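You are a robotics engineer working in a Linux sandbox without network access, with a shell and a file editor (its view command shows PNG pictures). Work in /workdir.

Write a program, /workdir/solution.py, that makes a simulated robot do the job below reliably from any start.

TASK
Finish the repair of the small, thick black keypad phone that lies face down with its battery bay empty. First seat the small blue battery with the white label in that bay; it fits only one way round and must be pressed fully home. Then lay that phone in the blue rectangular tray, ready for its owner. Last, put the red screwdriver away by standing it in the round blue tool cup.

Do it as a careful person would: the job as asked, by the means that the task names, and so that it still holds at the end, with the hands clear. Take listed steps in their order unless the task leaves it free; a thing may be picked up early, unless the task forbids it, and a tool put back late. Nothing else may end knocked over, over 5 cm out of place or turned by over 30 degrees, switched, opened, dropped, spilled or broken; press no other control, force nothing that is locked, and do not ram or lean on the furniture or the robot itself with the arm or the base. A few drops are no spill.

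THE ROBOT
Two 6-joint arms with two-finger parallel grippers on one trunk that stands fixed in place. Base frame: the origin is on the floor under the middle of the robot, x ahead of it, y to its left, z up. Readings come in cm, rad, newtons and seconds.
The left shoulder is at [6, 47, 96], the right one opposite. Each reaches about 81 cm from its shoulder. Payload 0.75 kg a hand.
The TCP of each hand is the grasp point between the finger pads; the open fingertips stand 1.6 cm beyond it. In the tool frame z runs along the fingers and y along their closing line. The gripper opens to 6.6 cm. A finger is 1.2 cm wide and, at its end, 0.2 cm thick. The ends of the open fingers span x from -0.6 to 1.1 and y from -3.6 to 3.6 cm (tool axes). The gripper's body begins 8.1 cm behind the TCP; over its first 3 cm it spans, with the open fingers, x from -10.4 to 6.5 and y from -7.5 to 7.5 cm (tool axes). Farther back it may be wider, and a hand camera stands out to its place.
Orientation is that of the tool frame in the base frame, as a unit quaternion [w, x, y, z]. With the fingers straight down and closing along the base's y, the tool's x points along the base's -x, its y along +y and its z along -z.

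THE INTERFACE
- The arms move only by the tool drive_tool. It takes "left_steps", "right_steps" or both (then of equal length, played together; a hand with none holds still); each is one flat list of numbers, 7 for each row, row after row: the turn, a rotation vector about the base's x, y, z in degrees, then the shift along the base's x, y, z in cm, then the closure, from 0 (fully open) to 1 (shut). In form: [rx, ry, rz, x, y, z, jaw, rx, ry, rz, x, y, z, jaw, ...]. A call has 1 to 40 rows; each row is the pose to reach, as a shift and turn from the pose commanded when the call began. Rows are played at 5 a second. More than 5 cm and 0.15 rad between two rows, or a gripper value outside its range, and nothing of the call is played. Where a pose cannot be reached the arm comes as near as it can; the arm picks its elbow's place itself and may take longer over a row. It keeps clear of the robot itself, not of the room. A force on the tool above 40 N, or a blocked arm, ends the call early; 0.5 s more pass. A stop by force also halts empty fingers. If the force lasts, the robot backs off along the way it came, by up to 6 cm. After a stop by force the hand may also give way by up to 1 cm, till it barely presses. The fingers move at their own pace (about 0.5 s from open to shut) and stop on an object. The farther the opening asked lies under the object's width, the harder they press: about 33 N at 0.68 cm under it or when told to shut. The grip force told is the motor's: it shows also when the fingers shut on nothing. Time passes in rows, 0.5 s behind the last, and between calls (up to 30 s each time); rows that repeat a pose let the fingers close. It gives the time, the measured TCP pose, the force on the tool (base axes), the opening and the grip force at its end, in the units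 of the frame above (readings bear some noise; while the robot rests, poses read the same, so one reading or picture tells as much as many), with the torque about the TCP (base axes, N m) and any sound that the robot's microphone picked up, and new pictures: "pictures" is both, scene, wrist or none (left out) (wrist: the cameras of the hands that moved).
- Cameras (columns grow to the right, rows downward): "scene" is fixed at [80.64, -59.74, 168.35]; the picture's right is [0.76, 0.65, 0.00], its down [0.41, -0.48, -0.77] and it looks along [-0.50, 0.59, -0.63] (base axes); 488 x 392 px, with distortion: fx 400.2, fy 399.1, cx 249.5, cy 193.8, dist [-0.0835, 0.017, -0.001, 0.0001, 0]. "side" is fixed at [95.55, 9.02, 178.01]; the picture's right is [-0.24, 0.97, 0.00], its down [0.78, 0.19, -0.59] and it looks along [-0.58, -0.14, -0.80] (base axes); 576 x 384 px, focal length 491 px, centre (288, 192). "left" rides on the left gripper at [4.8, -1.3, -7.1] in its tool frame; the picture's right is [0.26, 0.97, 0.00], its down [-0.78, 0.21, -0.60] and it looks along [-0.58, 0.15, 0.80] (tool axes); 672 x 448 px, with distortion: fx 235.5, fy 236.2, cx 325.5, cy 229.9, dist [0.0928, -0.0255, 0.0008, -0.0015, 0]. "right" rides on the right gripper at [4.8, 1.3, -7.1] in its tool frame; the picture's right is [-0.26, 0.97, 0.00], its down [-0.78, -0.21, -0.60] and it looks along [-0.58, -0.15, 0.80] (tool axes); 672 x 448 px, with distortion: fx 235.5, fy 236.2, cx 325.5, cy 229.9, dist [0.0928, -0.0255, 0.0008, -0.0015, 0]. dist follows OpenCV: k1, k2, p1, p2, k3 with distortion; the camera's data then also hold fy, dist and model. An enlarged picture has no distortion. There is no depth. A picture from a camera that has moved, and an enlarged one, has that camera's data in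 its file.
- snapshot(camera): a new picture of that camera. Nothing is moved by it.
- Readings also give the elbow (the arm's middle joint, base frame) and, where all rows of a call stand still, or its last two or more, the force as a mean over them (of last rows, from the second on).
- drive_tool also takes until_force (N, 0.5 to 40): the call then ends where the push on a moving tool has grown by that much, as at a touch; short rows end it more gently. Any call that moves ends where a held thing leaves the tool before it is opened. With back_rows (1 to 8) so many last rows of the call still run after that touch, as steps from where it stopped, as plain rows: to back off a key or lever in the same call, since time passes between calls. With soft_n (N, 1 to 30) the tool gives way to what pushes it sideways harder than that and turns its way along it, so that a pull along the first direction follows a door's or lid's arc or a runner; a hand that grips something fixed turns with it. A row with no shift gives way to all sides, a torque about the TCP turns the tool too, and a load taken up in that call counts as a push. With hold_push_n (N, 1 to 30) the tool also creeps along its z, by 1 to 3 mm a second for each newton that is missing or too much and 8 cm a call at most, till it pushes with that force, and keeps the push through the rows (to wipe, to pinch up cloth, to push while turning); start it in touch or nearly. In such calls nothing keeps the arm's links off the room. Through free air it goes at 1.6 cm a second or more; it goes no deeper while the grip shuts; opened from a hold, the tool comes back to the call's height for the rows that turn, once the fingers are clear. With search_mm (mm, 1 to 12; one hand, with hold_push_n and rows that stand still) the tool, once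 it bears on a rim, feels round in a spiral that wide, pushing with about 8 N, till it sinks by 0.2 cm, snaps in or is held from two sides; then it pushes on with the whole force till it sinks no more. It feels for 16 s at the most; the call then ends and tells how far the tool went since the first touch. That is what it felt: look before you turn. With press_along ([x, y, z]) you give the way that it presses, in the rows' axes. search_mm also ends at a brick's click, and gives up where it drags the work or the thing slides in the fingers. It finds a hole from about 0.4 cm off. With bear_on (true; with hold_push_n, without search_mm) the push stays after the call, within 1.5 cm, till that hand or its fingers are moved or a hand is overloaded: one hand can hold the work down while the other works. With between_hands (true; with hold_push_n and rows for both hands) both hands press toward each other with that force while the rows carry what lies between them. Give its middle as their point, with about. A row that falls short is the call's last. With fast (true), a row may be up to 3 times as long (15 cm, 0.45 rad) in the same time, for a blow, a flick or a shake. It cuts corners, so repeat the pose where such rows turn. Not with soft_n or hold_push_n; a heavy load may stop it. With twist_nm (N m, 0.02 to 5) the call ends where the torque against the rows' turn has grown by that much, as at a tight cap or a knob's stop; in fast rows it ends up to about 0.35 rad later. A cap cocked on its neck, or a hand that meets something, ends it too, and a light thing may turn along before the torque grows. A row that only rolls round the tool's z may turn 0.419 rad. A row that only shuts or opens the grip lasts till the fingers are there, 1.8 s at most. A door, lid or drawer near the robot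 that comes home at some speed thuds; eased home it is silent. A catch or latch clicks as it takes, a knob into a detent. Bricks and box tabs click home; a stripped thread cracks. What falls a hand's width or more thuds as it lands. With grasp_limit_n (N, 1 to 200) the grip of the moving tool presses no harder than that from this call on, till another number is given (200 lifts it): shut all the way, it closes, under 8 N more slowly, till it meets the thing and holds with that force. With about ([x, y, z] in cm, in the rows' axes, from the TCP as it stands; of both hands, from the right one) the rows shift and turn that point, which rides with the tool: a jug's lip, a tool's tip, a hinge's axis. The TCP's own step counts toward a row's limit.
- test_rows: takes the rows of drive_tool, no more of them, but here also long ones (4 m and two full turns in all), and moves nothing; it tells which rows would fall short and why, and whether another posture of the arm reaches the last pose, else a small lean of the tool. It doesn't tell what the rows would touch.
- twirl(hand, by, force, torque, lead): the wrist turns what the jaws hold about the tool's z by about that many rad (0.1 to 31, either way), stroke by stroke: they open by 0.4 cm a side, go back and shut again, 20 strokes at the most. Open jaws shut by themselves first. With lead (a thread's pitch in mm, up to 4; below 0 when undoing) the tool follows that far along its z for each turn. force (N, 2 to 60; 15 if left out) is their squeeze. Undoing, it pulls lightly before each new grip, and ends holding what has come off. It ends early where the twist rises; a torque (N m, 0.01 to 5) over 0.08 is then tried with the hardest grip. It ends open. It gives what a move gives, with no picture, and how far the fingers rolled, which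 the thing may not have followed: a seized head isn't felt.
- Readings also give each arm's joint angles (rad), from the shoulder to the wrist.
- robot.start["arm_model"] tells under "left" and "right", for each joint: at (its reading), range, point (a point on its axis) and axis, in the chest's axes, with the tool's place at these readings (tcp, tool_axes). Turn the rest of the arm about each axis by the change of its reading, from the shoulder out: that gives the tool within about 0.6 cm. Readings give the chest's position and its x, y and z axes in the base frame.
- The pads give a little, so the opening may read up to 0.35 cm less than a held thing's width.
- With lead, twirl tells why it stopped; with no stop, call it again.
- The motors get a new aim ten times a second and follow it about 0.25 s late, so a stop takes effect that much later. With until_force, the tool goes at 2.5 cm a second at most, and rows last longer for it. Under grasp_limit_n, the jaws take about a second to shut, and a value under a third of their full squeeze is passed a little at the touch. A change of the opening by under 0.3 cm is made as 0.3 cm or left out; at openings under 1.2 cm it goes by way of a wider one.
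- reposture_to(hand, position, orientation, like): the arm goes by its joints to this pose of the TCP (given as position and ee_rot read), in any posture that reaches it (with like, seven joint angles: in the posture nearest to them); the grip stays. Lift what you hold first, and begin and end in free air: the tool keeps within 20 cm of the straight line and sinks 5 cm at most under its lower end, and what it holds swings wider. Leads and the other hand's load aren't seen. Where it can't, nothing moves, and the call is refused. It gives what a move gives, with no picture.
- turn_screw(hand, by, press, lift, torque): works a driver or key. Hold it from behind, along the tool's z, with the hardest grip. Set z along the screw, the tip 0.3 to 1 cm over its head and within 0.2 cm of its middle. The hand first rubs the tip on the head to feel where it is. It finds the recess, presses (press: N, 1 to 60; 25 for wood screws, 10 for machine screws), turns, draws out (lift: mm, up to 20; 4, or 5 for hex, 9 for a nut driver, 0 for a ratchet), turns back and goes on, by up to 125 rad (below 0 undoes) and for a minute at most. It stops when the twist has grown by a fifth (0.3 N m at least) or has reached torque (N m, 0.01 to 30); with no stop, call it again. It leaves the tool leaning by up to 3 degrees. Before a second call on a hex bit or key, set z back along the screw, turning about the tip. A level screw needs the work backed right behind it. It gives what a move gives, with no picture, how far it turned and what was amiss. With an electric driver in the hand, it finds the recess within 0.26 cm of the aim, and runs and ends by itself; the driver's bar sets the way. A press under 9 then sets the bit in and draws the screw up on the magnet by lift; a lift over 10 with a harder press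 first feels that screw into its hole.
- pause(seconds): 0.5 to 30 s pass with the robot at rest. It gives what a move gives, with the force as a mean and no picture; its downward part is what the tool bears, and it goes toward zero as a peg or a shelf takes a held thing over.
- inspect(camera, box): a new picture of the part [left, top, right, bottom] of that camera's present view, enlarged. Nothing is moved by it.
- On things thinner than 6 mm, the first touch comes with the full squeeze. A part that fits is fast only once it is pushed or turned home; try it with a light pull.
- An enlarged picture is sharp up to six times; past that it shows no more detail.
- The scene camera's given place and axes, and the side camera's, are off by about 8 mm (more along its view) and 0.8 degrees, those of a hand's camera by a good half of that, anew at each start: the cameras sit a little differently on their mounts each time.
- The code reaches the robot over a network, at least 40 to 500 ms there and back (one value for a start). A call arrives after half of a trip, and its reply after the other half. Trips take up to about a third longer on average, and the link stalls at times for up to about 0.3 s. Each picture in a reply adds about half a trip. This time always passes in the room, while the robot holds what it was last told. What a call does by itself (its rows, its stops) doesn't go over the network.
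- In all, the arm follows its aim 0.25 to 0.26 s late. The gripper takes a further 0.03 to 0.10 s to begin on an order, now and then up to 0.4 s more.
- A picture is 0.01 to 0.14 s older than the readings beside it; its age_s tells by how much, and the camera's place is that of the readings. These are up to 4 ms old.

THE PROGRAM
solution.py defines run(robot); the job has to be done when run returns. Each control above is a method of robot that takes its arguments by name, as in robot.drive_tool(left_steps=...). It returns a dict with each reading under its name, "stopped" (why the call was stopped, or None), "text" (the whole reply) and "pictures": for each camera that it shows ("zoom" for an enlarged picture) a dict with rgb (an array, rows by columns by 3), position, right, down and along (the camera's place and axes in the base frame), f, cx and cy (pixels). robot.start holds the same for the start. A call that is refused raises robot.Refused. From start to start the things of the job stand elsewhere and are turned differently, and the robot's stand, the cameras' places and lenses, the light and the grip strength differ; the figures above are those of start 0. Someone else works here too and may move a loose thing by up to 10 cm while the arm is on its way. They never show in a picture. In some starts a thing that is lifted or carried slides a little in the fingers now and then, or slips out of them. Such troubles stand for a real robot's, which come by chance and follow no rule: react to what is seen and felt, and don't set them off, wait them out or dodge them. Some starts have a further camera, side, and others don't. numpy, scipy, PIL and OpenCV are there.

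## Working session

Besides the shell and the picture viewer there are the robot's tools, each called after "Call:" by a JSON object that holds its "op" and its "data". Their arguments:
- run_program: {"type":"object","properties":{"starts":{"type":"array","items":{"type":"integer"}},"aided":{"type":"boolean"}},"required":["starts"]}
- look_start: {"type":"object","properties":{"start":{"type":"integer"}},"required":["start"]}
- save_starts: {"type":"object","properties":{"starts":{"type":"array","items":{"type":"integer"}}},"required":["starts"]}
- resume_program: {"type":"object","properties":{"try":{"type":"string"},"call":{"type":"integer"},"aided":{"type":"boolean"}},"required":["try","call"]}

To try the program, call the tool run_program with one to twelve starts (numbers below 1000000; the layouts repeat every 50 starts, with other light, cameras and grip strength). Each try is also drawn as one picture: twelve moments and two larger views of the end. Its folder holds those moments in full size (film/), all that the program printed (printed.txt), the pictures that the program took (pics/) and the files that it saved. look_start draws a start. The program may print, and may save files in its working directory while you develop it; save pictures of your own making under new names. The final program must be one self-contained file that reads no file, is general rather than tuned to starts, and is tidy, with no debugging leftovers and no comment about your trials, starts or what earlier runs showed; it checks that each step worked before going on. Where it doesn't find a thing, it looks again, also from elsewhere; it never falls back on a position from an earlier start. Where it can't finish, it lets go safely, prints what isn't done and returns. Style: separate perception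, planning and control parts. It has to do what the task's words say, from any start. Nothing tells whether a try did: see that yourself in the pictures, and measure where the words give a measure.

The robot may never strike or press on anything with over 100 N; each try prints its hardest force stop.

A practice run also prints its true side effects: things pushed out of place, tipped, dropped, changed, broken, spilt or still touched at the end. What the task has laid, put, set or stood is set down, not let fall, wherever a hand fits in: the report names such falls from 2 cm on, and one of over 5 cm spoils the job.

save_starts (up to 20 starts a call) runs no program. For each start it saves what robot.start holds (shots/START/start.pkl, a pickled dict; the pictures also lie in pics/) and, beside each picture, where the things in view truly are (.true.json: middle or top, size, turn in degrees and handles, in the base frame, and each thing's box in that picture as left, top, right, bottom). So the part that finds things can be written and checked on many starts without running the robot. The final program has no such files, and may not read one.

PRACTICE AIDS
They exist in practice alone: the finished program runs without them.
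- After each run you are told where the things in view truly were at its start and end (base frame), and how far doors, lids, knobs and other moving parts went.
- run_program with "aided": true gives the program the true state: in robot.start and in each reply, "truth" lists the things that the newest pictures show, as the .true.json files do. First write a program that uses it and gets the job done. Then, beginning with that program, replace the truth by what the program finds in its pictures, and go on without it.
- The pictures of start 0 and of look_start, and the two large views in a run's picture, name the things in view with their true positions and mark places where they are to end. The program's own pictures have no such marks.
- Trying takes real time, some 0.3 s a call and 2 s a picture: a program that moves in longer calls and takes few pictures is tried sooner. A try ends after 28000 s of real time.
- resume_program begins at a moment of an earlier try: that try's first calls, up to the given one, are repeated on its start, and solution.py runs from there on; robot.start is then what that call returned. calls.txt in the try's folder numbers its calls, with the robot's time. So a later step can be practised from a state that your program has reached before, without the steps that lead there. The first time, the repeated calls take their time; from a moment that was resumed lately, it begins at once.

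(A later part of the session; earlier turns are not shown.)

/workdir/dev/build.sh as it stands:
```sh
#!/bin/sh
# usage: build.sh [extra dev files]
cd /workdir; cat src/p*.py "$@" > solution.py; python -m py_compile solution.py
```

```bash
cd /workdir; cat src/p1_geometry.py; sed -n 1,330p src/p2_perception.py
```

```text
"""Seat the battery in the keypad phone, lay the phone in the tray, stand the screwdriver in the cup.

Lengths are in cm, angles in rad, poses are 4 x 4 matrices. The parts of the program:
geometry, perception (shapes fitted to pictures), planning (kinematics, clearance,
grasps), control (the arms) and the job itself.
"""
import itertools
from dataclasses import dataclass

import cv2
import numpy as np
from scipy import fft, ndimage
from scipy.spatial import ConvexHull
from scipy.spatial.transform import Rotation

COUNTER_Z = 90.0
COUNTER_FRONT = 29.0


# ---------------------------------------------------------------- geometry

def pose_of(rotation=np.eye(3), position=(0, 0, 0)):
    pose = np.eye(4)
    pose[:3, :3] = rotation
    pose[:3, 3] = position
    return pose


def shift(x=0.0, y=0.0, z=0.0):
    return pose_of(position=(x, y, z))


def turn(axis, angle):
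    """The pose that turns by an angle about the axis 'x', 'y' or 'z'."""
    i, j = {"x": (1, 2), "y": (2, 0), "z": (0, 1)}[axis]
    pose = np.eye(4)
    pose[i, i] = pose[j, j] = np.cos(angle)
    pose[j, i] = np.sin(angle)
    pose[i, j] = -np.sin(angle)
    return pose


def flat_pose(x, y, yaw=0.0):
    """The pose of a thing that lies flat on the counter."""
    return shift(x, y, COUNTER_Z) @ turn("z", yaw)


def inverse(pose):
    return pose_of(pose[:3, :3].T, -pose[:3, :3].T @ pose[:3, 3])


def apply(pose, points):
    return np.asarray(points, float) @ pose[:3, :3].T + pose[:3, 3]


def rotation_vector(pose):
    return Rotation.from_matrix(pose[:3, :3]).as_rotvec()


def rotation_by(vector):
    return Rotation.from_rotvec(vector).as_matrix()


def yaw_of(pose):
    return np.arctan2(pose[1, 0], pose[0, 0])


def tilt_of(pose):
    return np.arccos(np.clip(pose[2, 2], -1, 1))


def gap(a, b):
    """The distance and the angle between two poses."""
    return np.linalg.norm(a[:3, 3] - b[:3, 3]), np.linalg.norm(rotation_vector(inverse(a) @ b))


def apart(a, b):
    """The distance between two poses as seen from above."""
    return np.linalg.norm((a - b)[:2, 3])


def turned(a, b):
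    """The angle between two poses as seen from above."""
    return (yaw_of(a) - yaw_of(b) + np.pi) % (2 * np.pi) - np.pi


def blend(a, b, share):
    rotation = a[:3, :3] @ rotation_by(share * rotation_vector(inverse(a) @ b))
    return pose_of(rotation, (1 - share) * a[:3, 3] + share * b[:3, 3])


def slid_to(height, pose, eye):
    """A pose slid along the ray from an eye until it is at a height."""
    ray = pose[:3, 3] - eye
    return shift(*ray * (height - pose[2, 3]) / ray[2]) @ pose


def unit(vectors):
    return vectors / (np.linalg.norm(vectors, axis=-1, keepdims=True) + 1e-12)


# ---------------------------------------------------------------- perception: pictures

class View:
    """A picture with its camera. `hidden` marks the pixels that something near covers."""

    def __init__(self, picture, correction=np.eye(4)):
        self.rgb = np.asarray(picture["rgb"], np.float32)
        self.size = np.array(self.rgb.shape[1::-1])
        self.focal = np.array([picture["f"], picture.get("fy", picture["f"])])
        self.centre = np.array([picture["cx"], picture["cy"]]) - 0.5
        self.distortion = np.array(picture.get("dist", np.zeros(5)), float)
        axes = np.column_stack([picture["right"], picture["down"], picture["along"]])
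        self.pose = correction @ pose_of(Rotation.from_matrix(axes).as_matrix(), picture["position"])
        self.hidden = np.zeros(self.rgb.shape[:2], np.uint8)
        self._images = {}

    @property
    def eye(self):
        return self.pose[:3, 3]

    def project(self, points):
        local = apply(inverse(self.pose), points)
        plane = np.clip(local[..., :2] / np.maximum(local[..., 2:], 1e-3), -20, 20)
        x, y = plane[..., 0], plane[..., 1]
        k1, k2, p1, p2, k3 = self.distortion
        square = np.minimum(x * x + y * y, 3.0)
        gain = 1 + square * (k1 + square * (k2 + square * k3))
        bent = np.stack([x * gain + 2 * p1 * x * y + p2 * (square + 2 * x * x),
                         y * gain + 2 * p2 * x * y + p1 * (square + 2 * y * y)], -1)
        return bent * self.focal + self.centre

    def shows(self, pixels, border=3):
        inside = np.all((pixels >= border) & (pixels <= self.size - 1 - border), axis=-1)
        index = np.clip(np.round(pixels), 0, self.size - 1).astype(int)
        return inside & (self.hidden[index[..., 1], index[..., 0]] == 0)

    def hide(self, points, margin=0.15):
        """Mark what lies behind the convex hull of these points as hidden."""
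        points = points[apply(inverse(self.pose), points)[:, 2] > 0.5]
        if len(points) > 2:
            hull = cv2.convexHull(np.round(self.project(points)).astype(np.int32))
            cv2.fillPoly(self.hidden, [hull], 1)
            cv2.polylines(self.hidden, [hull], True, 1, int(2 * margin * self.scale(points)) + 1)

    def scale(self, points):
        """Pixels to the cm at these points."""
        return self.focal[0] / max(np.median(apply(inverse(self.pose), points)[..., 2]), 2.0)

    def image(self, channel, blur):
        """The picture's brightness, redness or blueness, blurred by so many pixels."""
        blur = round(2 * blur) / 2
        if (channel, blur) not in self._images:
            weights = {"light": (0.4, 0.45, 0.15), "red": (1, -1.7, 0.7), "blue": (-1, 0, 1)}[channel]
            plain = self.rgb @ np.float32(weights)
            self._images[channel, blur] = cv2.GaussianBlur(plain, (0, 0), blur) if blur else plain
        return self._images[channel, blur]

    def sample(self, channel, pixels, blur):
        pixels = pixels.astype(np.float32)
        return cv2.remap(self.image(channel, blur), pixels[..., 0], pixels[..., 1], cv2.INTER_LINEAR,
                         borderMode=cv2.BORDER_REPLICATE)

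    def tint(self, channel, pixels, blur):
        """A colour channel against the brightness. A colour cast adds about the same to it everywhere."""
        return self.sample(channel, pixels, blur) / (self.sample("light", pixels, blur) + 15)

    def level(self, channel, pixels, blur):
        """A channel on a scale that depends little on the exposure."""
        if channel == "light":
            return np.log(np.maximum(self.sample("light", pixels, blur), 0) + 15)
        return np.clip(self.tint(channel, pixels, blur), 0, 1)


# ---------------------------------------------------------------- perception: shapes

def line(a, b, polarity, spacing=0.3):
    """Edge samples, a row each: point, direction, polarity (1: higher on the left, 0: either)."""
    a, b = np.array(a, float), np.array(b, float)
    count = max(1, int(round(np.linalg.norm(b - a) / spacing)))
    points = a + np.outer((np.arange(count) + 0.5) / count, b - a)
    return np.column_stack([points, np.tile(unit(b - a), (count, 1)), np.full(count, polarity)])


def chain(corners, polarity, spacing=0.3):
    return np.vstack([line(a, b, polarity, spacing) for a, b in zip(corners, np.roll(corners, -1, 0))])


def ring(x, y, z, radius, count):
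    angles = np.arange(count) * 2 * np.pi / count
    return np.column_stack([x + radius * np.cos(angles), y + radius * np.sin(angles), np.full(count, z)])


def box(xs, ys, zs):
    return np.array(list(itertools.product(xs, ys, zs)), float)


def silhouette(corners, eye, spacing):
    """The outline of a convex body that stands out from its background."""
    along = unit(corners.mean(0) - eye)
    right = unit(np.cross(along, (0.3, 0.9, 0.31)))
    rays = corners - eye
    flat = np.column_stack([rays @ right, rays @ np.cross(right, along)]) / np.maximum(rays @ along, 0.1)[:, None]
    return chain(corners[cv2.convexHull(np.float32(flat * 1000), returnPoints=False)[:, 0]], 1, spacing)


def within(x, y, half_width, low, high, radius=0.0):
    """Which points lie in a rectangle with rounded corners."""
    dx = np.maximum(np.abs(x) - half_width + radius, 0)
    dy = np.maximum(np.abs(y - (low + high) / 2) - (high - low) / 2 + radius, 0)
    return np.hypot(dx, dy) <= radius


class Shape:
    """What a thing looks like. Its origin is under its middle, z is up and y runs along it.

    `paint` gives the look from above for the coarse search (NaN: unknown), in the planes `layers`;
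    `edges` gives the edges seen from a point, for the fine fit.
    """
    channel = "light"
    rest_height = 0.0
    may_lean = True
    rounding = 0.0
    wall = np.inf
    yaws = np.radians(np.arange(0, 360, 8))
    grain = 0.2
    contrast = 0.15
    proposals = 5
    least_match = 0.45
    least_support = 0.6
    least_seen = 0.2
    search_widths = (0.5, 0.3, 0.2, 0.12, 0.06, 0.04)

    def coloured_right(self, view, pose):
        return True


class Battery(Shape):
    """The contacts are at +y, beside the blue part of the label."""
    name = "battery"
    corners = box((-1.95, 1.95), (-3.2, 3.2), (0, 0.5))
    layers = (0.5,)
    top = 0.5
    least_support = 0.75

    def paint(self, x, y):
        white = within(x, y, 1.78, -2.93, 0.5) | (y > 2.76)
        print_ = within(x + 0.97, y, 0.6, -1.0, 0.2) | within(x, y, 1.2, -2.4, -1.85)
        return np.where(within(x, y, 1.95, -3.2, 3.2), white - 0.45 * print_, np.nan)

    def edges(self, eye):
        z = self.top
        edges = [line((-1.6, -2.93, z), (1.6, -2.93, z), 1), line((1.78, -2.7, z), (1.78, 0.3, z), 1),
                 line((1.6, 0.505, z), (-1.6, 0.505, z), 1), line((-1.78, 0.3, z), (-1.78, -2.7, z), 1),
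                 line((-1.8, 2.757, z), (1.8, 2.757, z), 1, 0.2)]
        for x in (0.6, 1.004, 1.408):
            edges += [line((x - 0.138, 2.95, z), (x - 0.138, 3.13, z), 1), line((x + 0.138, 2.95, z), (x + 0.138, 3.13, z), -1)]
        return np.vstack(edges)

    def coloured_right(self, view, pose):
        def blueness(ys):
            pixels = view.project(apply(pose, box(np.linspace(-1.7, 1.7, 8), ys, [self.top])))
            seen = view.shows(pixels, 0)
            return np.median(view.tint("blue", pixels[None], 0.5)[0][seen]) if seen.any() else np.nan
        return not blueness((0.7, 1.5, 2.1)) - blueness((-1.3, -1.5, -2.7)) < 0.1


class BatteryBack(Shape):
    """The battery lying on its label; its ends look alike."""
    name, corners, layers = Battery.name, Battery.corners, Battery.layers
    channel = "blue"
    yaws = np.radians(np.arange(0, 180, 8))
    contrast = 0.04
    least_match, least_support = 0.3, 0.8

    def paint(self, x, y):
        return np.where(within(x, y, 3.0, -4.2, 4.2), within(x, y, 1.95, -3.2, 3.2), np.nan)

    def edges(self, eye):
        return silhouette(self.corners, eye, 0.3)

    def coloured_right(self, view, pose):
        return filled(self, view, pose, box((-1.4, 0, 1.4), (-2.6, -1.3, 0, 1.3, 2.6), self.layers), 0.05)


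class Phone(Shape):
    """The camera hump with its silver plate is at +y; the bay's pins stand against the hump."""
    name = "phone"
    corners = box((-2.6, 2.6), (-6.1, 6.1), (0, 1.42))
    layers = (1.5,)
    rim, floor, hump = 1.41, 0.91, 1.56
    bay_half_width, bay_foot = 2.15, -4.94
    seat = shift(0, -1.48, 0.87)
    plate = np.array([(-1.5, 2.59), (1.5, 2.59), (1.6, 4.7), (0.4, 5.3), (-1.6, 5.0)])
    lens = (0.7, 4.19)
    rounding = 1.0
    contrast = 0.1
    proposals = 20
    least_support = 0.7

    def paint(self, x, y):
        following = np.roll(self.plate, -1, 0)
        on_plate = np.all([(b[0] - a[0]) * (y - a[1]) >= (b[1] - a[1]) * (x - a[0]) for a, b in zip(self.plate, following)], 0)
        bright = on_plate & (np.hypot(x - self.lens[0], y - self.lens[1]) > 0.32)
        bay = within(x, y, self.bay_half_width, self.bay_foot, 1.9)
        return np.where(within(x, y, 2.55, -6.05, 6.05, 1.0) & ~bay, bright, np.nan)

    def body_edges(self, eye):
        z = self.hump
        edges = [line((-1.25, 2.59, z), (1.25, 2.59, z), 1, 0.2), line((1.51, 2.8, z), (1.595, 4.5, z), 1, 0.2),
                 line((1.4, 4.8, z), (0.55, 5.22, z), 1, 0.2), line((0.2, 5.27, z), (-1.3, 5.04, z), 1, 0.2),
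                 line((-1.58, 4.7, z), (-1.5, 2.8, z), 1, 0.2), chain(ring(*self.lens, z + 0.035, 0.325, 10), -1)]
        for side in (-1, 1):
            if side * eye[0] < 2.6:
                edges.append(line((side * 2.6, -4.8, self.rim), (side * 2.6, 4.8, self.rim), 0, 0.5))
            if side * eye[1] < 6.1:
                y, top = (6.0, z) if side * (6.1 - eye[1]) > 0.67 * eye[2] > 0 else (side * 6.1, self.rim)
                edges.append(line((-1.5, y, top), (1.5, y, top), 0, 0.5))
        return edges

    def edges(self, eye):
        edges = self.body_edges(eye)
        for side in (-1, 1):
            x = side * self.bay_half_width
            if self.bay_half_width - side * eye[0] > 0.15 * eye[2]:
                edges += [line((x, -4.6, self.rim), (x, 1.5, self.rim), -side, 0.5), line((x, -4.6, self.floor), (x, 1.2, self.floor), side, 0.7)]
        if eye[1] - self.bay_foot > 0.15 * eye[2]:
            edges += [line((-1.8, self.bay_foot, self.rim), (1.8, self.bay_foot, self.rim), -1, 0.5),
                      line((-1.6, self.bay_foot, self.floor), (1.6, self.bay_foot, self.floor), 1, 0.7)]
        return np.vstack(edges)

    def coloured_right(self, view, pose):
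        pixels = view.project(apply(pose, box((-1.2, 0.0, 1.2), (2.2, 3.2, 5.0), [self.hump])))[None]
        return np.median(view.level("red", pixels, 0.5) + view.level("blue", pixels, 0.5)) < 0.35


class PhoneBack(Phone):
    """The phone without its bay, for when something may lie on that."""

    def paint(self, x, y):
        return np.where(y > 0, super().paint(x, y), np.nan)

    def edges(self, eye):
        return np.vstack(self.body_edges(eye))


class LoadedPhone(Phone):
    """The phone with the battery in its bay. The battery has play along the bay, so only its lengthwise edges count."""
    name = "phone with its battery"

    def note_battery(self, offset):
        """Note the battery's pose against its seat: it may come home a little turned."""
        self.seat = Phone.seat @ turn("z", yaw_of(offset))

    def edges(self, eye):
        battery = BATTERY.edges(eye)
        battery[:, :3] = apply(self.seat, battery[:, :3])
        return np.vstack(self.body_edges(eye) + [battery[(battery[:, 4] != 0) & (battery[:, 1] < 0)]])


class Tray(Shape):
    name = "tray"
    corners = np.vstack([ring(*centre, 0.5, 12) for centre in box((-4.5, 4.5), (-6.5, 6.5), (0, 3.5))])
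    rounding = 0.5
    layers = (0.0, 3.5)
    channel = "blue"
    yaws = np.radians(np.arange(0, 180, 10))
    grain = 0.5
    search_widths = (1.5, 1.0, 0.5, 0.3, 0.15, 0.1)
    floor = wall = 0.25
    may_lean = False
    least_match, least_support = 0.4, 0.65

    def paint(self, x, y):
        return np.where(within(x, y, 7.5, -9.5, 9.5) & ~within(x, y, 3.0, -5.5, 5.5), within(x, y, 5.0, -7.0, 7.0), np.nan)

    def edges(self, eye):
        return silhouette(self.corners, eye, 0.6)

    def coloured_right(self, view, pose):
        return filled(self, view, pose, chain(box((-4.5, 4.5), (-6.5, 6.5), [3.2])[[0, 1, 3, 2]], 0, 1.5)[:, :3], 0.4)


class Cup(Shape):
    name = "cup"
    radius = rounding = 3.81
    height, floor, wall = 8.5, 0.8, 0.4
    corners = np.vstack([ring(0, 0, 0, 3.61, 40), ring(0, 0, height, radius, 40)])
    layers = (0.0, 4.25, 8.5)
    channel = "blue"
    yaws = (0.0,)
    grain = 0.4
    contrast = 0.06
    may_lean = False
    least_match, least_support, least_seen = 0.35, 0.7, 0.58
    search_widths = (1.5, 1.0, 0.5, 0.3, 0.2, 0.15)

    def paint(self, x, y):
        return np.where(np.hypot(x, y) < 6.0, np.hypot(x, y) < self.radius, np.nan)

    def edges(self, eye):
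        return silhouette(self.corners, eye, 0.6)

    def coloured_right(self, view, pose):
        return filled(self, view, pose, np.vstack([ring(0, 0, z, 2.6, 8) for z in (1, 4, 7.5)]), 0.2)


class Screwdriver(Shape):
    """The origin is on its axis. From the tip at +y: steel, a red hexagon with silver rings, a knurl, a wider cap."""
    name = "screwdriver"
    tip = 5.15
    corners = box((-0.6, 0.6), (-6.35, tip), (-0.5, 0.6))
    rest_height = 0.5
    layers = (0.0,)
    channel = "red"
    yaws = np.radians(np.arange(0, 360, 6))
    rings = -1.78 + 0.7 * np.arange(5)
    cap = np.vstack([ring(0, 0, y, r, 12)[:, [0, 2, 1]] for y, r in ((-5.15, 0.35), (-5.7, 0.63), (-6.35, 0.63))])
    least_support = 0.67
    search_widths = (0.6, 0.4, 0.25, 0.15, 0.12)

    def paint(self, x, y):
        red = within(x, y, 0.5, -5.2, 2.1) | within(x, y, 0.7, -6.35, -5.4)
        return np.where(within(x, y, 1.8, -7.6, 4.5), red, np.nan)

    def edges(self, eye):
        up = unit(eye * (1, 0, 1))
        right = np.cross((0, 1, 0), up)

        def side(y0, y1, offset, spacing):
            return line(offset * right + (0, y0, 0), offset * right + (0, y1, 0), np.sign(offset), spacing)
```

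```bash
cd /workdir; sed -n 331,720p src/p2_perception.py
```

```text
        def across(y, polarity, spacing):
            return line(0.44 * up + 0.24 * right + (0, y, 0), 0.44 * up - 0.24 * right + (0, y, 0), polarity, spacing)

        cap = silhouette(self.cap, eye, 0.2)
        edges = [across(2.11, 1, 0.06), cap[cap[:, 1] < -5.5]]
        for sign in (-1, 1):
            edges.append(side(-4.3, -2.1, sign * 0.44, 0.25))
            edges += [side(y + 0.15, y + 0.55, sign * 0.49, 0.2) for y in self.rings] + [side(1.7, 2.0, sign * 0.49, 0.15)]
            edges += [across(y - sign * 0.055, sign, 0.24) for y in self.rings]
        return np.vstack(edges)

    def coloured_right(self, view, pose):
        red = box([0], (*np.arange(-6.2, -5.5, 0.15), -4, -3.5, -3, -2.5, *(self.rings + 0.35)), [0])
        return filled(self, view, pose, red, 0.3) and not filled(self, view, pose, box([0], (3.0, 3.3, 3.6), [0]), 0.3)


def filled(shape, view, pose, points, least):
    """Whether most of these points of a shape show its colour."""
    pixels = view.project(apply(pose, points))
    levels = view.level(shape.channel, pixels[None], 0.5)[0][view.shows(pixels, 0)]
    return len(levels) > 0 and np.mean(levels > least) > 0.7


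class Fingers(Shape):
    """The outline of the fully open fingers in the tool frame; it tells how the hand's camera sits."""
    contrast = 0.08
    search_widths = (0.5, 0.3, 0.15, 0.08)
    corners = box((-0.8, 1.6), (-4.3, 4.3), (-1.0, 1.6))

    def edges(self, eye):
        edges = []
        for side in (-1, 1):
            ridge, back, flare, end = (0.989, -0.12, 0.089, 1.66) if side * eye[1] > 0 else (0.955, -0.095, 0.208, 1.62)
            y = side * 3.3
            edges += [line((ridge + 0.056, side * 3.367, 1.35), (ridge + 0.492, side * 4.098, -0.6), side, 0.13),
                      line((0.1, y, end), (0.75, y, end), side, 0.07),
                      line((back - 0.25 * flare, y, 1.35), (back - 2.5 * flare, y, -0.9), -side, 0.14)]
        return np.vstack(edges)


BATTERY, BATTERY_BACK, PHONE, PHONE_BACK, LOADED_PHONE = Battery(), BatteryBack(), Phone(), PhoneBack(), LoadedPhone()
TRAY, CUP, SCREWDRIVER, FINGERS = Tray(), Cup(), Screwdriver(), Fingers()
OTHER_SIDE = {BATTERY: BATTERY_BACK, BATTERY_BACK: BATTERY}


# ---------------------------------------------------------------- perception: search and fit

@dataclass
class Sighting:
    pose: np.ndarray
    support: float
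    seen: float
    match: float = 0.0

    @property
    def evidence(self):
        """Edges that are found count for a sighting, edges that are missed against it, hidden ones not at all."""
        return self.seen * (self.support - 0.4)


def propose(shape, view, area, lift):
    """Likely flat poses in an area (x0, x1, y0, y1), by masked correlation in top views of the picture."""
    reach = np.linalg.norm(shape.corners[:, :2], axis=1).max() + 2.5
    half = int(reach / shape.grain)
    xs = np.arange(area[0] - half * shape.grain, area[1] + reach, shape.grain)
    ys = np.arange(area[2] - half * shape.grain, area[3] + reach, shape.grain)
    size = [fft.next_fast_len(len(axis), True) for axis in (xs, ys)]
    tops = []
    for height in shape.layers:
        points = np.stack(np.broadcast_arrays(xs[:, None], ys, COUNTER_Z + shape.rest_height + lift + height), -1)
        pixels = view.project(points)
        valid = np.float32(view.shows(pixels, 0))
        if not valid.any():
            return []
        level = view.level(shape.channel, pixels, 0.4 * shape.grain * view.scale(points[valid > 0]))
        level = (level - level[valid > 0].mean()) * valid
        tops.append([fft.rfft2(layer, size) for layer in (valid, level, level * level)])

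    def correlate(spectrum, kernel):
        return fft.irfft2(spectrum * kernel, size)[:len(xs) - 2 * half, :len(ys) - 2 * half]

    offsets = np.arange(-half, half + 1) * shape.grain
    scores = []
    for yaw in shape.yaws:
        cos, sin = np.cos(yaw), np.sin(yaw)
        paint = shape.paint(cos * offsets[:, None] + sin * offsets, cos * offsets - sin * offsets[:, None])
        mask = np.float32(~np.isnan(paint))
        paint = np.float32(np.nan_to_num(paint - np.nanmean(paint)))
        ones, plain, square = (np.conj(fft.rfft2(layer, size)) for layer in (mask, paint, paint * paint))
        score = 0
        for valid, level, level_square in tops:
            pixels = np.maximum(correlate(valid, ones), 1)
            level_sum, paint_sum = correlate(level, ones), correlate(valid, plain)
            level_spread = np.maximum(correlate(level_square, ones) - level_sum ** 2 / pixels, 0) + pixels * 0.08 ** 2
            paint_spread = np.maximum(correlate(valid, square) - paint_sum ** 2 / pixels, 0.7 * np.sum(paint * paint))
            shared = correlate(level, plain) - level_sum * paint_sum / pixels
            score = score + shared / np.sqrt(level_spread * paint_spread) * (pixels > 0.5 * mask.sum())
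        scores.append(score / len(tops))
    scores = np.array(scores)
    peaks = np.argwhere((scores == ndimage.maximum_filter(scores, (5, 9, 9), mode=("wrap", "nearest", "nearest")))
                        & (scores > shape.least_match))
    peaks = sorted(map(tuple, peaks), key=lambda peak: -scores[peak])[:shape.proposals]
    return [(flat_pose(xs[i + half], ys[j + half], shape.yaws[k]) @ shift(z=shape.rest_height + lift), float(scores[k, i, j]))
            for k, i, j in peaks]


def share_seen(edges, seen):
    """How much of a shape's edges is seen; it takes both lengthwise and crosswise ones."""
    lengthwise = np.abs(edges[:, 4]) > np.abs(edges[:, 3])
    if lengthwise.all() or not lengthwise.any():
        return seen.mean(-1)
    return np.sqrt(seen[..., lengthwise].mean(-1) * seen[..., ~lengthwise].mean(-1))


def measure_edges(shape, view, pose, width):
    """For the visible edge samples: their points, picture normals, nearest edge pixels and whether one was found."""
    edges = shape.edges(apply(inverse(pose), view.eye))
    points = apply(pose, edges[:, :3])
    pixels = view.project(points)
    seen = view.shows(pixels)
    if seen.sum() < 8:
        return None
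    share = share_seen(edges, seen)
    edges, pixels, points = edges[seen], pixels[seen], points[seen]
    tangents = unit(view.project(points + 0.01 * edges[:, 3:6] @ pose[:3, :3].T) - pixels)
    normals = tangents[:, ::-1] * (1, -1)
    scale = view.scale(points)
    radius = max(2.0, width * scale)
    blur = max(0.5, radius / 5)
    steps = np.linspace(-radius, radius, 25)
    across = pixels[:, None] + steps[:, None] * normals[:, None]
    slope = 0
    for along in np.linspace(-0.08, 0.08, 5) * scale:
        centre = across + along * tangents[:, None]
        offset = max(1.0, blur) * normals[:, None]
        slope = slope + (view.sample(shape.channel, centre + offset, blur) - view.sample(shape.channel, centre - offset, blur)) / 5
    polarity = edges[:, 6:]
    slope = np.where(polarity == 0, np.abs(slope), slope * polarity)
    inner = slope[:, 1:-1]
    crests = np.where((inner >= slope[:, :-2]) & (inner >= slope[:, 2:]), inner, 0)
    best = np.argmax(crests * np.exp(-(steps[1:-1] / radius) ** 2), axis=1)
    rows = np.arange(len(best))
    before, peak, after = slope[rows, best], slope[rows, best + 1], slope[rows, best + 2]
    between = np.clip(0.5 * (before - after) / np.minimum(before - 2 * peak + after, -1e-6), -0.5, 0.5)
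    targets = pixels + (steps[best + 1] + between * (steps[1] - steps[0]))[:, None] * normals
    found = crests[rows, best] > shape.contrast * (view.sample("light", targets[None], blur)[0] + 10)
    return edges[:, :3], normals, targets, found & view.shows(targets, 1), radius, share


def nudged(pose, step, pivot):
    """A pose shifted by a step's first half, and turned by its second half about a point of the pose's frame."""
    rotation = rotation_by(step[3:])
    return pose @ pose_of(rotation, step[:3] + pivot - rotation @ pivot)


LYING, LEANING = (3, 3, 1, 0.07, 0.07, 0.3), (3, 3, 2, 0.3, 0.3, 0.3)


def fit(shape, views, guess, leeway, widths=None, pivot=np.zeros(3)):
    """Fit a shape's pose to the edges in the views. `leeway` is how far the guess may be off."""
    step, leeway = np.zeros(6), np.array([*leeway[:5], 1e-3 if shape is CUP else leeway[5]])
    for width in np.repeat(widths or shape.search_widths, 2):
        measured = [(view, measure_edges(shape, view, nudged(guess, step, pivot), width)) for view in views]
        measured = [(view, *edges) for view, edges in measured if edges]
        if not measured:
            return Sighting(guess, 0.0, 0.0)

        def misses(step):
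            pose = nudged(guess, step, pivot)
            return np.concatenate([np.sum((view.project(apply(pose, points)) - targets) * normals, axis=1) / radius
                                   for view, points, normals, targets, _, radius, _ in measured])

        found = np.concatenate([edges[4] for edges in measured])
        miss = misses(step)
        slopes = np.column_stack([(misses(step + 1e-4 * axis) - miss) / 1e-4 for axis in np.eye(6)])
        change = np.zeros(6)
        for softness in (0.6, 0.4, 0.25, 0.15):
            weights = found / (1 + ((miss + slopes @ change) / softness) ** 2) ** 2 / 0.5 ** 2
            normal = slopes.T @ (slopes * weights[:, None]) + np.diag(leeway ** -2)
            change = -np.linalg.solve(normal, slopes.T @ (weights * miss) + step / leeway ** 2)
        step = step + change
    support = np.mean(found & (np.abs(misses(step)) < 0.45))
    return Sighting(nudged(guess, step, pivot), float(support), max(edges[6] for edges in measured))


def search(shape, view, area, lift=0.0):
    """The sightings of a shape about so far over an area of the counter, the best first. Off the counter it may lean."""
    if shape is LOADED_PHONE:
        guesses = [(sighting.pose @ inverse(shape.seat), sighting.match)
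                   for sighting in search(BATTERY, view, area, lift + shape.seat[2, 3])]
    else:
        guesses = propose(shape, view, area, lift)
    sightings = []
    for guess, match in guesses:
        starts = scan(shape, view, guess, 2.6, 0.0) if shape is CUP else []
        sighting = best_of([fit(shape, [view], guess, LEANING if lift > 1 else LYING),
                            *(fit(shape, [view], start, LYING, shape.search_widths[2:]) for start in starts)])
        sighting.match = match
        if shape.coloured_right(view, sighting.pose):
            sightings.append(sighting)
    return sorted(sightings, key=lambda sighting: -sighting.evidence - sighting.match)


def scan(shape, view, guess, distance, angle):
    """The few poses near a guess, shifted across the view and turned in their plane, whose edges match the picture best."""
    grain = shape.search_widths[2]
    edges = shape.edges(apply(inverse(guess), view.eye))
    steps = grain * np.arange(-int(distance / grain), int(distance / grain) + 1)
    offsets = box(steps, steps, [0]) @ view.pose[:3, :3].T
    reach = np.linalg.norm(edges[:, :2], axis=1).max()
    yaws = grain / reach * np.arange(-int(angle * reach / grain), int(angle * reach / grain) + 1)
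    scores = []
    for yaw in yaws:
        pose = guess @ turn("z", yaw)
        points = apply(pose, edges[:, :3]) + offsets[:, None]
        pixels = view.project(points)
        blur = max(0.5, 0.4 * grain * view.scale(points[len(offsets) // 2]))
        sideways = 1.5 * blur * unit(view.project(points + 0.01 * edges[:, 3:6] @ pose[:3, :3].T) - pixels)[..., ::-1] * (1, -1)
        slope = view.sample(shape.channel, pixels + sideways, blur) - view.sample(shape.channel, pixels - sideways, blur)
        slope = np.where(edges[:, 6] == 0, np.abs(slope), slope * edges[:, 6]) / (view.sample("light", pixels, blur) + 10)
        scores.append(np.mean(view.shows(pixels) * (np.clip(slope / (3 * shape.contrast), 0, 1) - 0.2), axis=1))
    scores = np.reshape(scores, (len(yaws), len(steps), len(steps)))
    peaks = sorted(map(tuple, np.argwhere(scores == ndimage.maximum_filter(scores, 3))), key=lambda peak: -scores[peak])
    return [shift(*offsets[i * len(steps) + j]) @ guess @ turn("z", yaws[k]) for k, i, j in peaks[:4]]


def laid_flat(shape, pose):
    return flat_pose(*pose[:2, 3], yaw_of(pose)) @ shift(z=shape.rest_height)


def around(pose, distance):
    x, y = pose[:2, 3]
    return x - distance, x + distance, y - distance, y + distance


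def like(shape, pose, other):
    """Of the poses in which a thing looks the same, the one that is nearest to another."""
    if shape is CUP:
        return pose @ turn("z", -turned(pose, other))
    return pose @ turn("z", np.pi) if shape in (TRAY, BATTERY_BACK) and abs(turned(pose, other)) > np.pi / 2 else pose


def has_moved(shape, pose, before, distance=3.5):
    return apart(pose, before) > distance or abs(turned(like(shape, pose, before), before)) > 0.19


def convincing(shape, view, sightings, doubt):
    """The sightings that convince. The less is seen and the less is known of the place, the better the edges have to match."""
    for sighting in sightings:
        needed = shape.least_support + 0.3 * min(doubt, 1) * max(0.8 - sighting.seen, 0)
        if sighting.seen > shape.least_seen and sighting.support >= needed and shape.coloured_right(view, sighting.pose):
            yield sighting


def best_of(sightings):
    """The best of some sightings, or None. Earlier ones are preferred, and a very good one is taken at once."""
    best = None
    for sighting in sightings:
        if best is None or sighting.evidence > best.evidence + 0.02:
            best = sighting
        if best.support > 0.9 and best.seen > 0.6:
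            break
    return best


def in_plain_view(shape, view, sighting):
    """Whether most of a thing is seen, and a flat one not edge on."""
    from_above = unit(apply(inverse(sighting.pose), view.eye))[2] > 0.35
    return sighting.seen > 0.5 and (from_above or shape in (CUP, SCREWDRIVER))


def recognise(shape, view, guess, doubt):
    """A convincing sighting of a thing that is expected within `doubt` of a pose, or None."""
    angle = 0.02 + 0.03 * doubt
    leeway = (doubt + 0.3, doubt + 0.3, 0.2 + 0.4 * doubt, angle, angle, 3 * angle)

    def sightings():
        yield fit(shape, [view], guess, leeway)
        for farther in (0, -1, 1) if doubt >= 1 else (0,):
            middle = shift(*farther * view.pose[:3, 2]) @ guess
            for start in [middle] + scan(shape, view, middle, doubt + 0.6, 0.0 if shape is CUP else 2 * angle):
                yield fit(shape, [view], start, leeway, shape.search_widths[2:])
        if doubt >= 1:
            yield from search(shape, view, around(guess, doubt + 2.0), guess[2, 3] - COUNTER_Z - shape.rest_height)

    def leaning():
        for pitch, roll in ((0, 0), (0.3, 0), (-0.3, 0), (0, 0.4), (0, -0.4)) if shape.may_lean and doubt >= 1 else ():
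            yield fit(shape, [view], guess @ turn("x", pitch) @ turn("y", roll), LEANING)

    return best_of(convincing(shape, view, sightings(), doubt)) or best_of(convincing(shape, view, leaning(), doubt))


def recognise_held(shape, view, guess, pivot):
    """A convincing sighting of a thing in the fingers, which may have slid, sunk or swung about a point of it; or None."""
    slides = [(along, 0) for along in (0, 0.35, -0.35, 0.75, -0.75, 1.2, -1.2)] + [(0, -0.5), (0, -1.0)]
    starts = (nudged(guess, np.array([0, *slide, swing, 0, 0]), pivot) for swing in (0, 0.2, -0.2, 0.4, -0.4, 0.6, -0.6) for slide in slides)
    sightings = (fit(shape, [view], start, (0.25, 0.5, 0.35, 0.17, 0.04, 0.04), shape.search_widths[1:], pivot) for start in starts)
    if shape is SCREWDRIVER:
        # It is seen through the gap between the fingers, and how much of it they hide is not known.
        view.hidden[:] = 0
        return best_of(sighting for sighting in sightings if sighting.support > 0.3 and sighting.seen > 0.5)
    return best_of(convincing(shape, view, sightings, 1.0))


def recognise_hanging(view, guess, pivot):
    """A convincing sighting from afar of the screwdriver as it hangs from the fingers, at the height of a guess; or None."""
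    view.hidden[:] = 0
    swung = (nudged(guess, np.array([0, 0, 0, swing, 0, 0]), pivot) for swing in (0, 0.2, -0.2, 0.4, -0.4))
    starts = (slid_to(guess[2, 3], start, view.eye) for pose in swung for start in scan(SCREWDRIVER, view, pose, 3.2, 0.1))
    sightings = (fit(SCREWDRIVER, [view], start, (1.5, 0.2, 1.5, 0.1, 0.02, 0.05), SCREWDRIVER.search_widths[1:], pivot) for start in starts)
    return best_of(sighting for sighting in sightings if sighting.support > 0.4 and SCREWDRIVER.coloured_right(view, sighting.pose))


def triangulate(guess, pivot, sightings):
    """How a hanging screwdriver is shifted, swung about its x and rolled about its z against a guess.

    Each sighting is a camera's eye and the pose seen from there. What shows across the camera's ray counts most.
    """
    rows, misses = [np.diag([0.07, 0.07, 0.28, 0.13, 0.5])], [np.zeros(5)]
    for eye, seen in sightings:
        ray, axis = unit(seen[:3, 3] - eye), seen[:3, 1]
        across, sideways = np.eye(3) - np.outer(ray, ray), np.cross(ray, axis)
        rows.append(np.column_stack([across, np.zeros((3, 2))]))
        misses.append(across @ (apply(seen, pivot) - apply(guess, pivot)))
        for x, y, z in np.array([sideways, 0.25 * np.cross(sideways, axis)]) @ guess[:3, :3]:
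            rows.append([[0, 0, 0, -z, x]])
            misses.append([y])
    step = np.linalg.lstsq(np.vstack(rows), np.concatenate(misses), rcond=None)[0]
    return step[:3], *np.arctan(step[3:])


def against_seat(things):
    """The battery's pose in the frame of its seat."""
    return inverse(things[PHONE] @ PHONE.seat) @ things[BATTERY]


def over_bay(offset):
    """Whether a battery at this pose against its seat lies the right way round, with its middle over the bay."""
    return abs(offset[0, 3]) < 2.0 and abs(offset[1, 3]) < 0.6 and abs(turned(offset, np.eye(4))) < 0.4


def covers_plate(shape, things):
    """Whether a thing that lies on the phone may hide the plate that the phone is known by."""
    return apply(inverse(things[PHONE]) @ things[shape], shape.corners)[:, 1].max() > 2.4


def in_bay(offset):
    """Whether a battery at this pose against its seat lies within the bay, ready to be pressed."""
    return np.linalg.norm(offset[:2, 3]) < 0.25 and abs(turned(offset, np.eye(4))) < 0.07 and offset[2, 3] < 0.33


def is_home(offset, before, snap_heard):
    """Whether a pressed battery is fully home, from its poses against its seat now and before the press."""
    if snap_heard:
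        return tilt_of(offset) < 0.06 and (offset[2, 3] < 0.11 or before[2, 3] - offset[2, 3] > 0.07)
    return tilt_of(offset) < 0.03 and offset[2, 3] < 0.035


def in_tray(things):
    """Whether the phone lies flat on the tray's floor."""
    pose = inverse(things[TRAY]) @ things[LOADED_PHONE]
    return abs(pose[0, 3]) < 3.0 and abs(pose[1, 3]) < 1.6 and pose[2, 3] < 1.0 and tilt_of(pose) < 0.1


def red_in_cup(view, cup):
    """The area of red within the cup's mouth, in cm^2."""
    steps = np.arange(-3.3, 3.35, 0.1)
    points = box(steps, steps, [CUP.height])
    pixels = view.project(apply(cup, points[np.hypot(*points[:, :2].T) < 3.3]))
    return 0.01 * np.sum((view.level("red", pixels[None], 0.5)[0] > 0.4) & view.shows(pixels, 0))


def find_fingers(views):
    """Where the open fingers truly are in views given in the tool frame."""
    starts = [(0, 0, 0), *box((-0.4, 0.4), (-0.4, 0.4), (-0.5, 0.5))]
    loose = [fit(FINGERS, views, shift(*start), (1.2, 1.2, 1.2, 0.006, 0.006, 0.006)) for start in starts]
    best = max(loose, key=lambda sighting: sighting.support)
    return fit(FINGERS, views, best.pose, (1, 1, 1, 0.004, 0.004, 0.004), (0.15, 0.08, 0.06))
```

```bash
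cd /workdir; dev/build.sh dev/tail.py; grep -c "OFFSET" solution.py; mkdir -p dev/bak/src_057; cp src/* dev/bak/src_057/
```

```text
0
```

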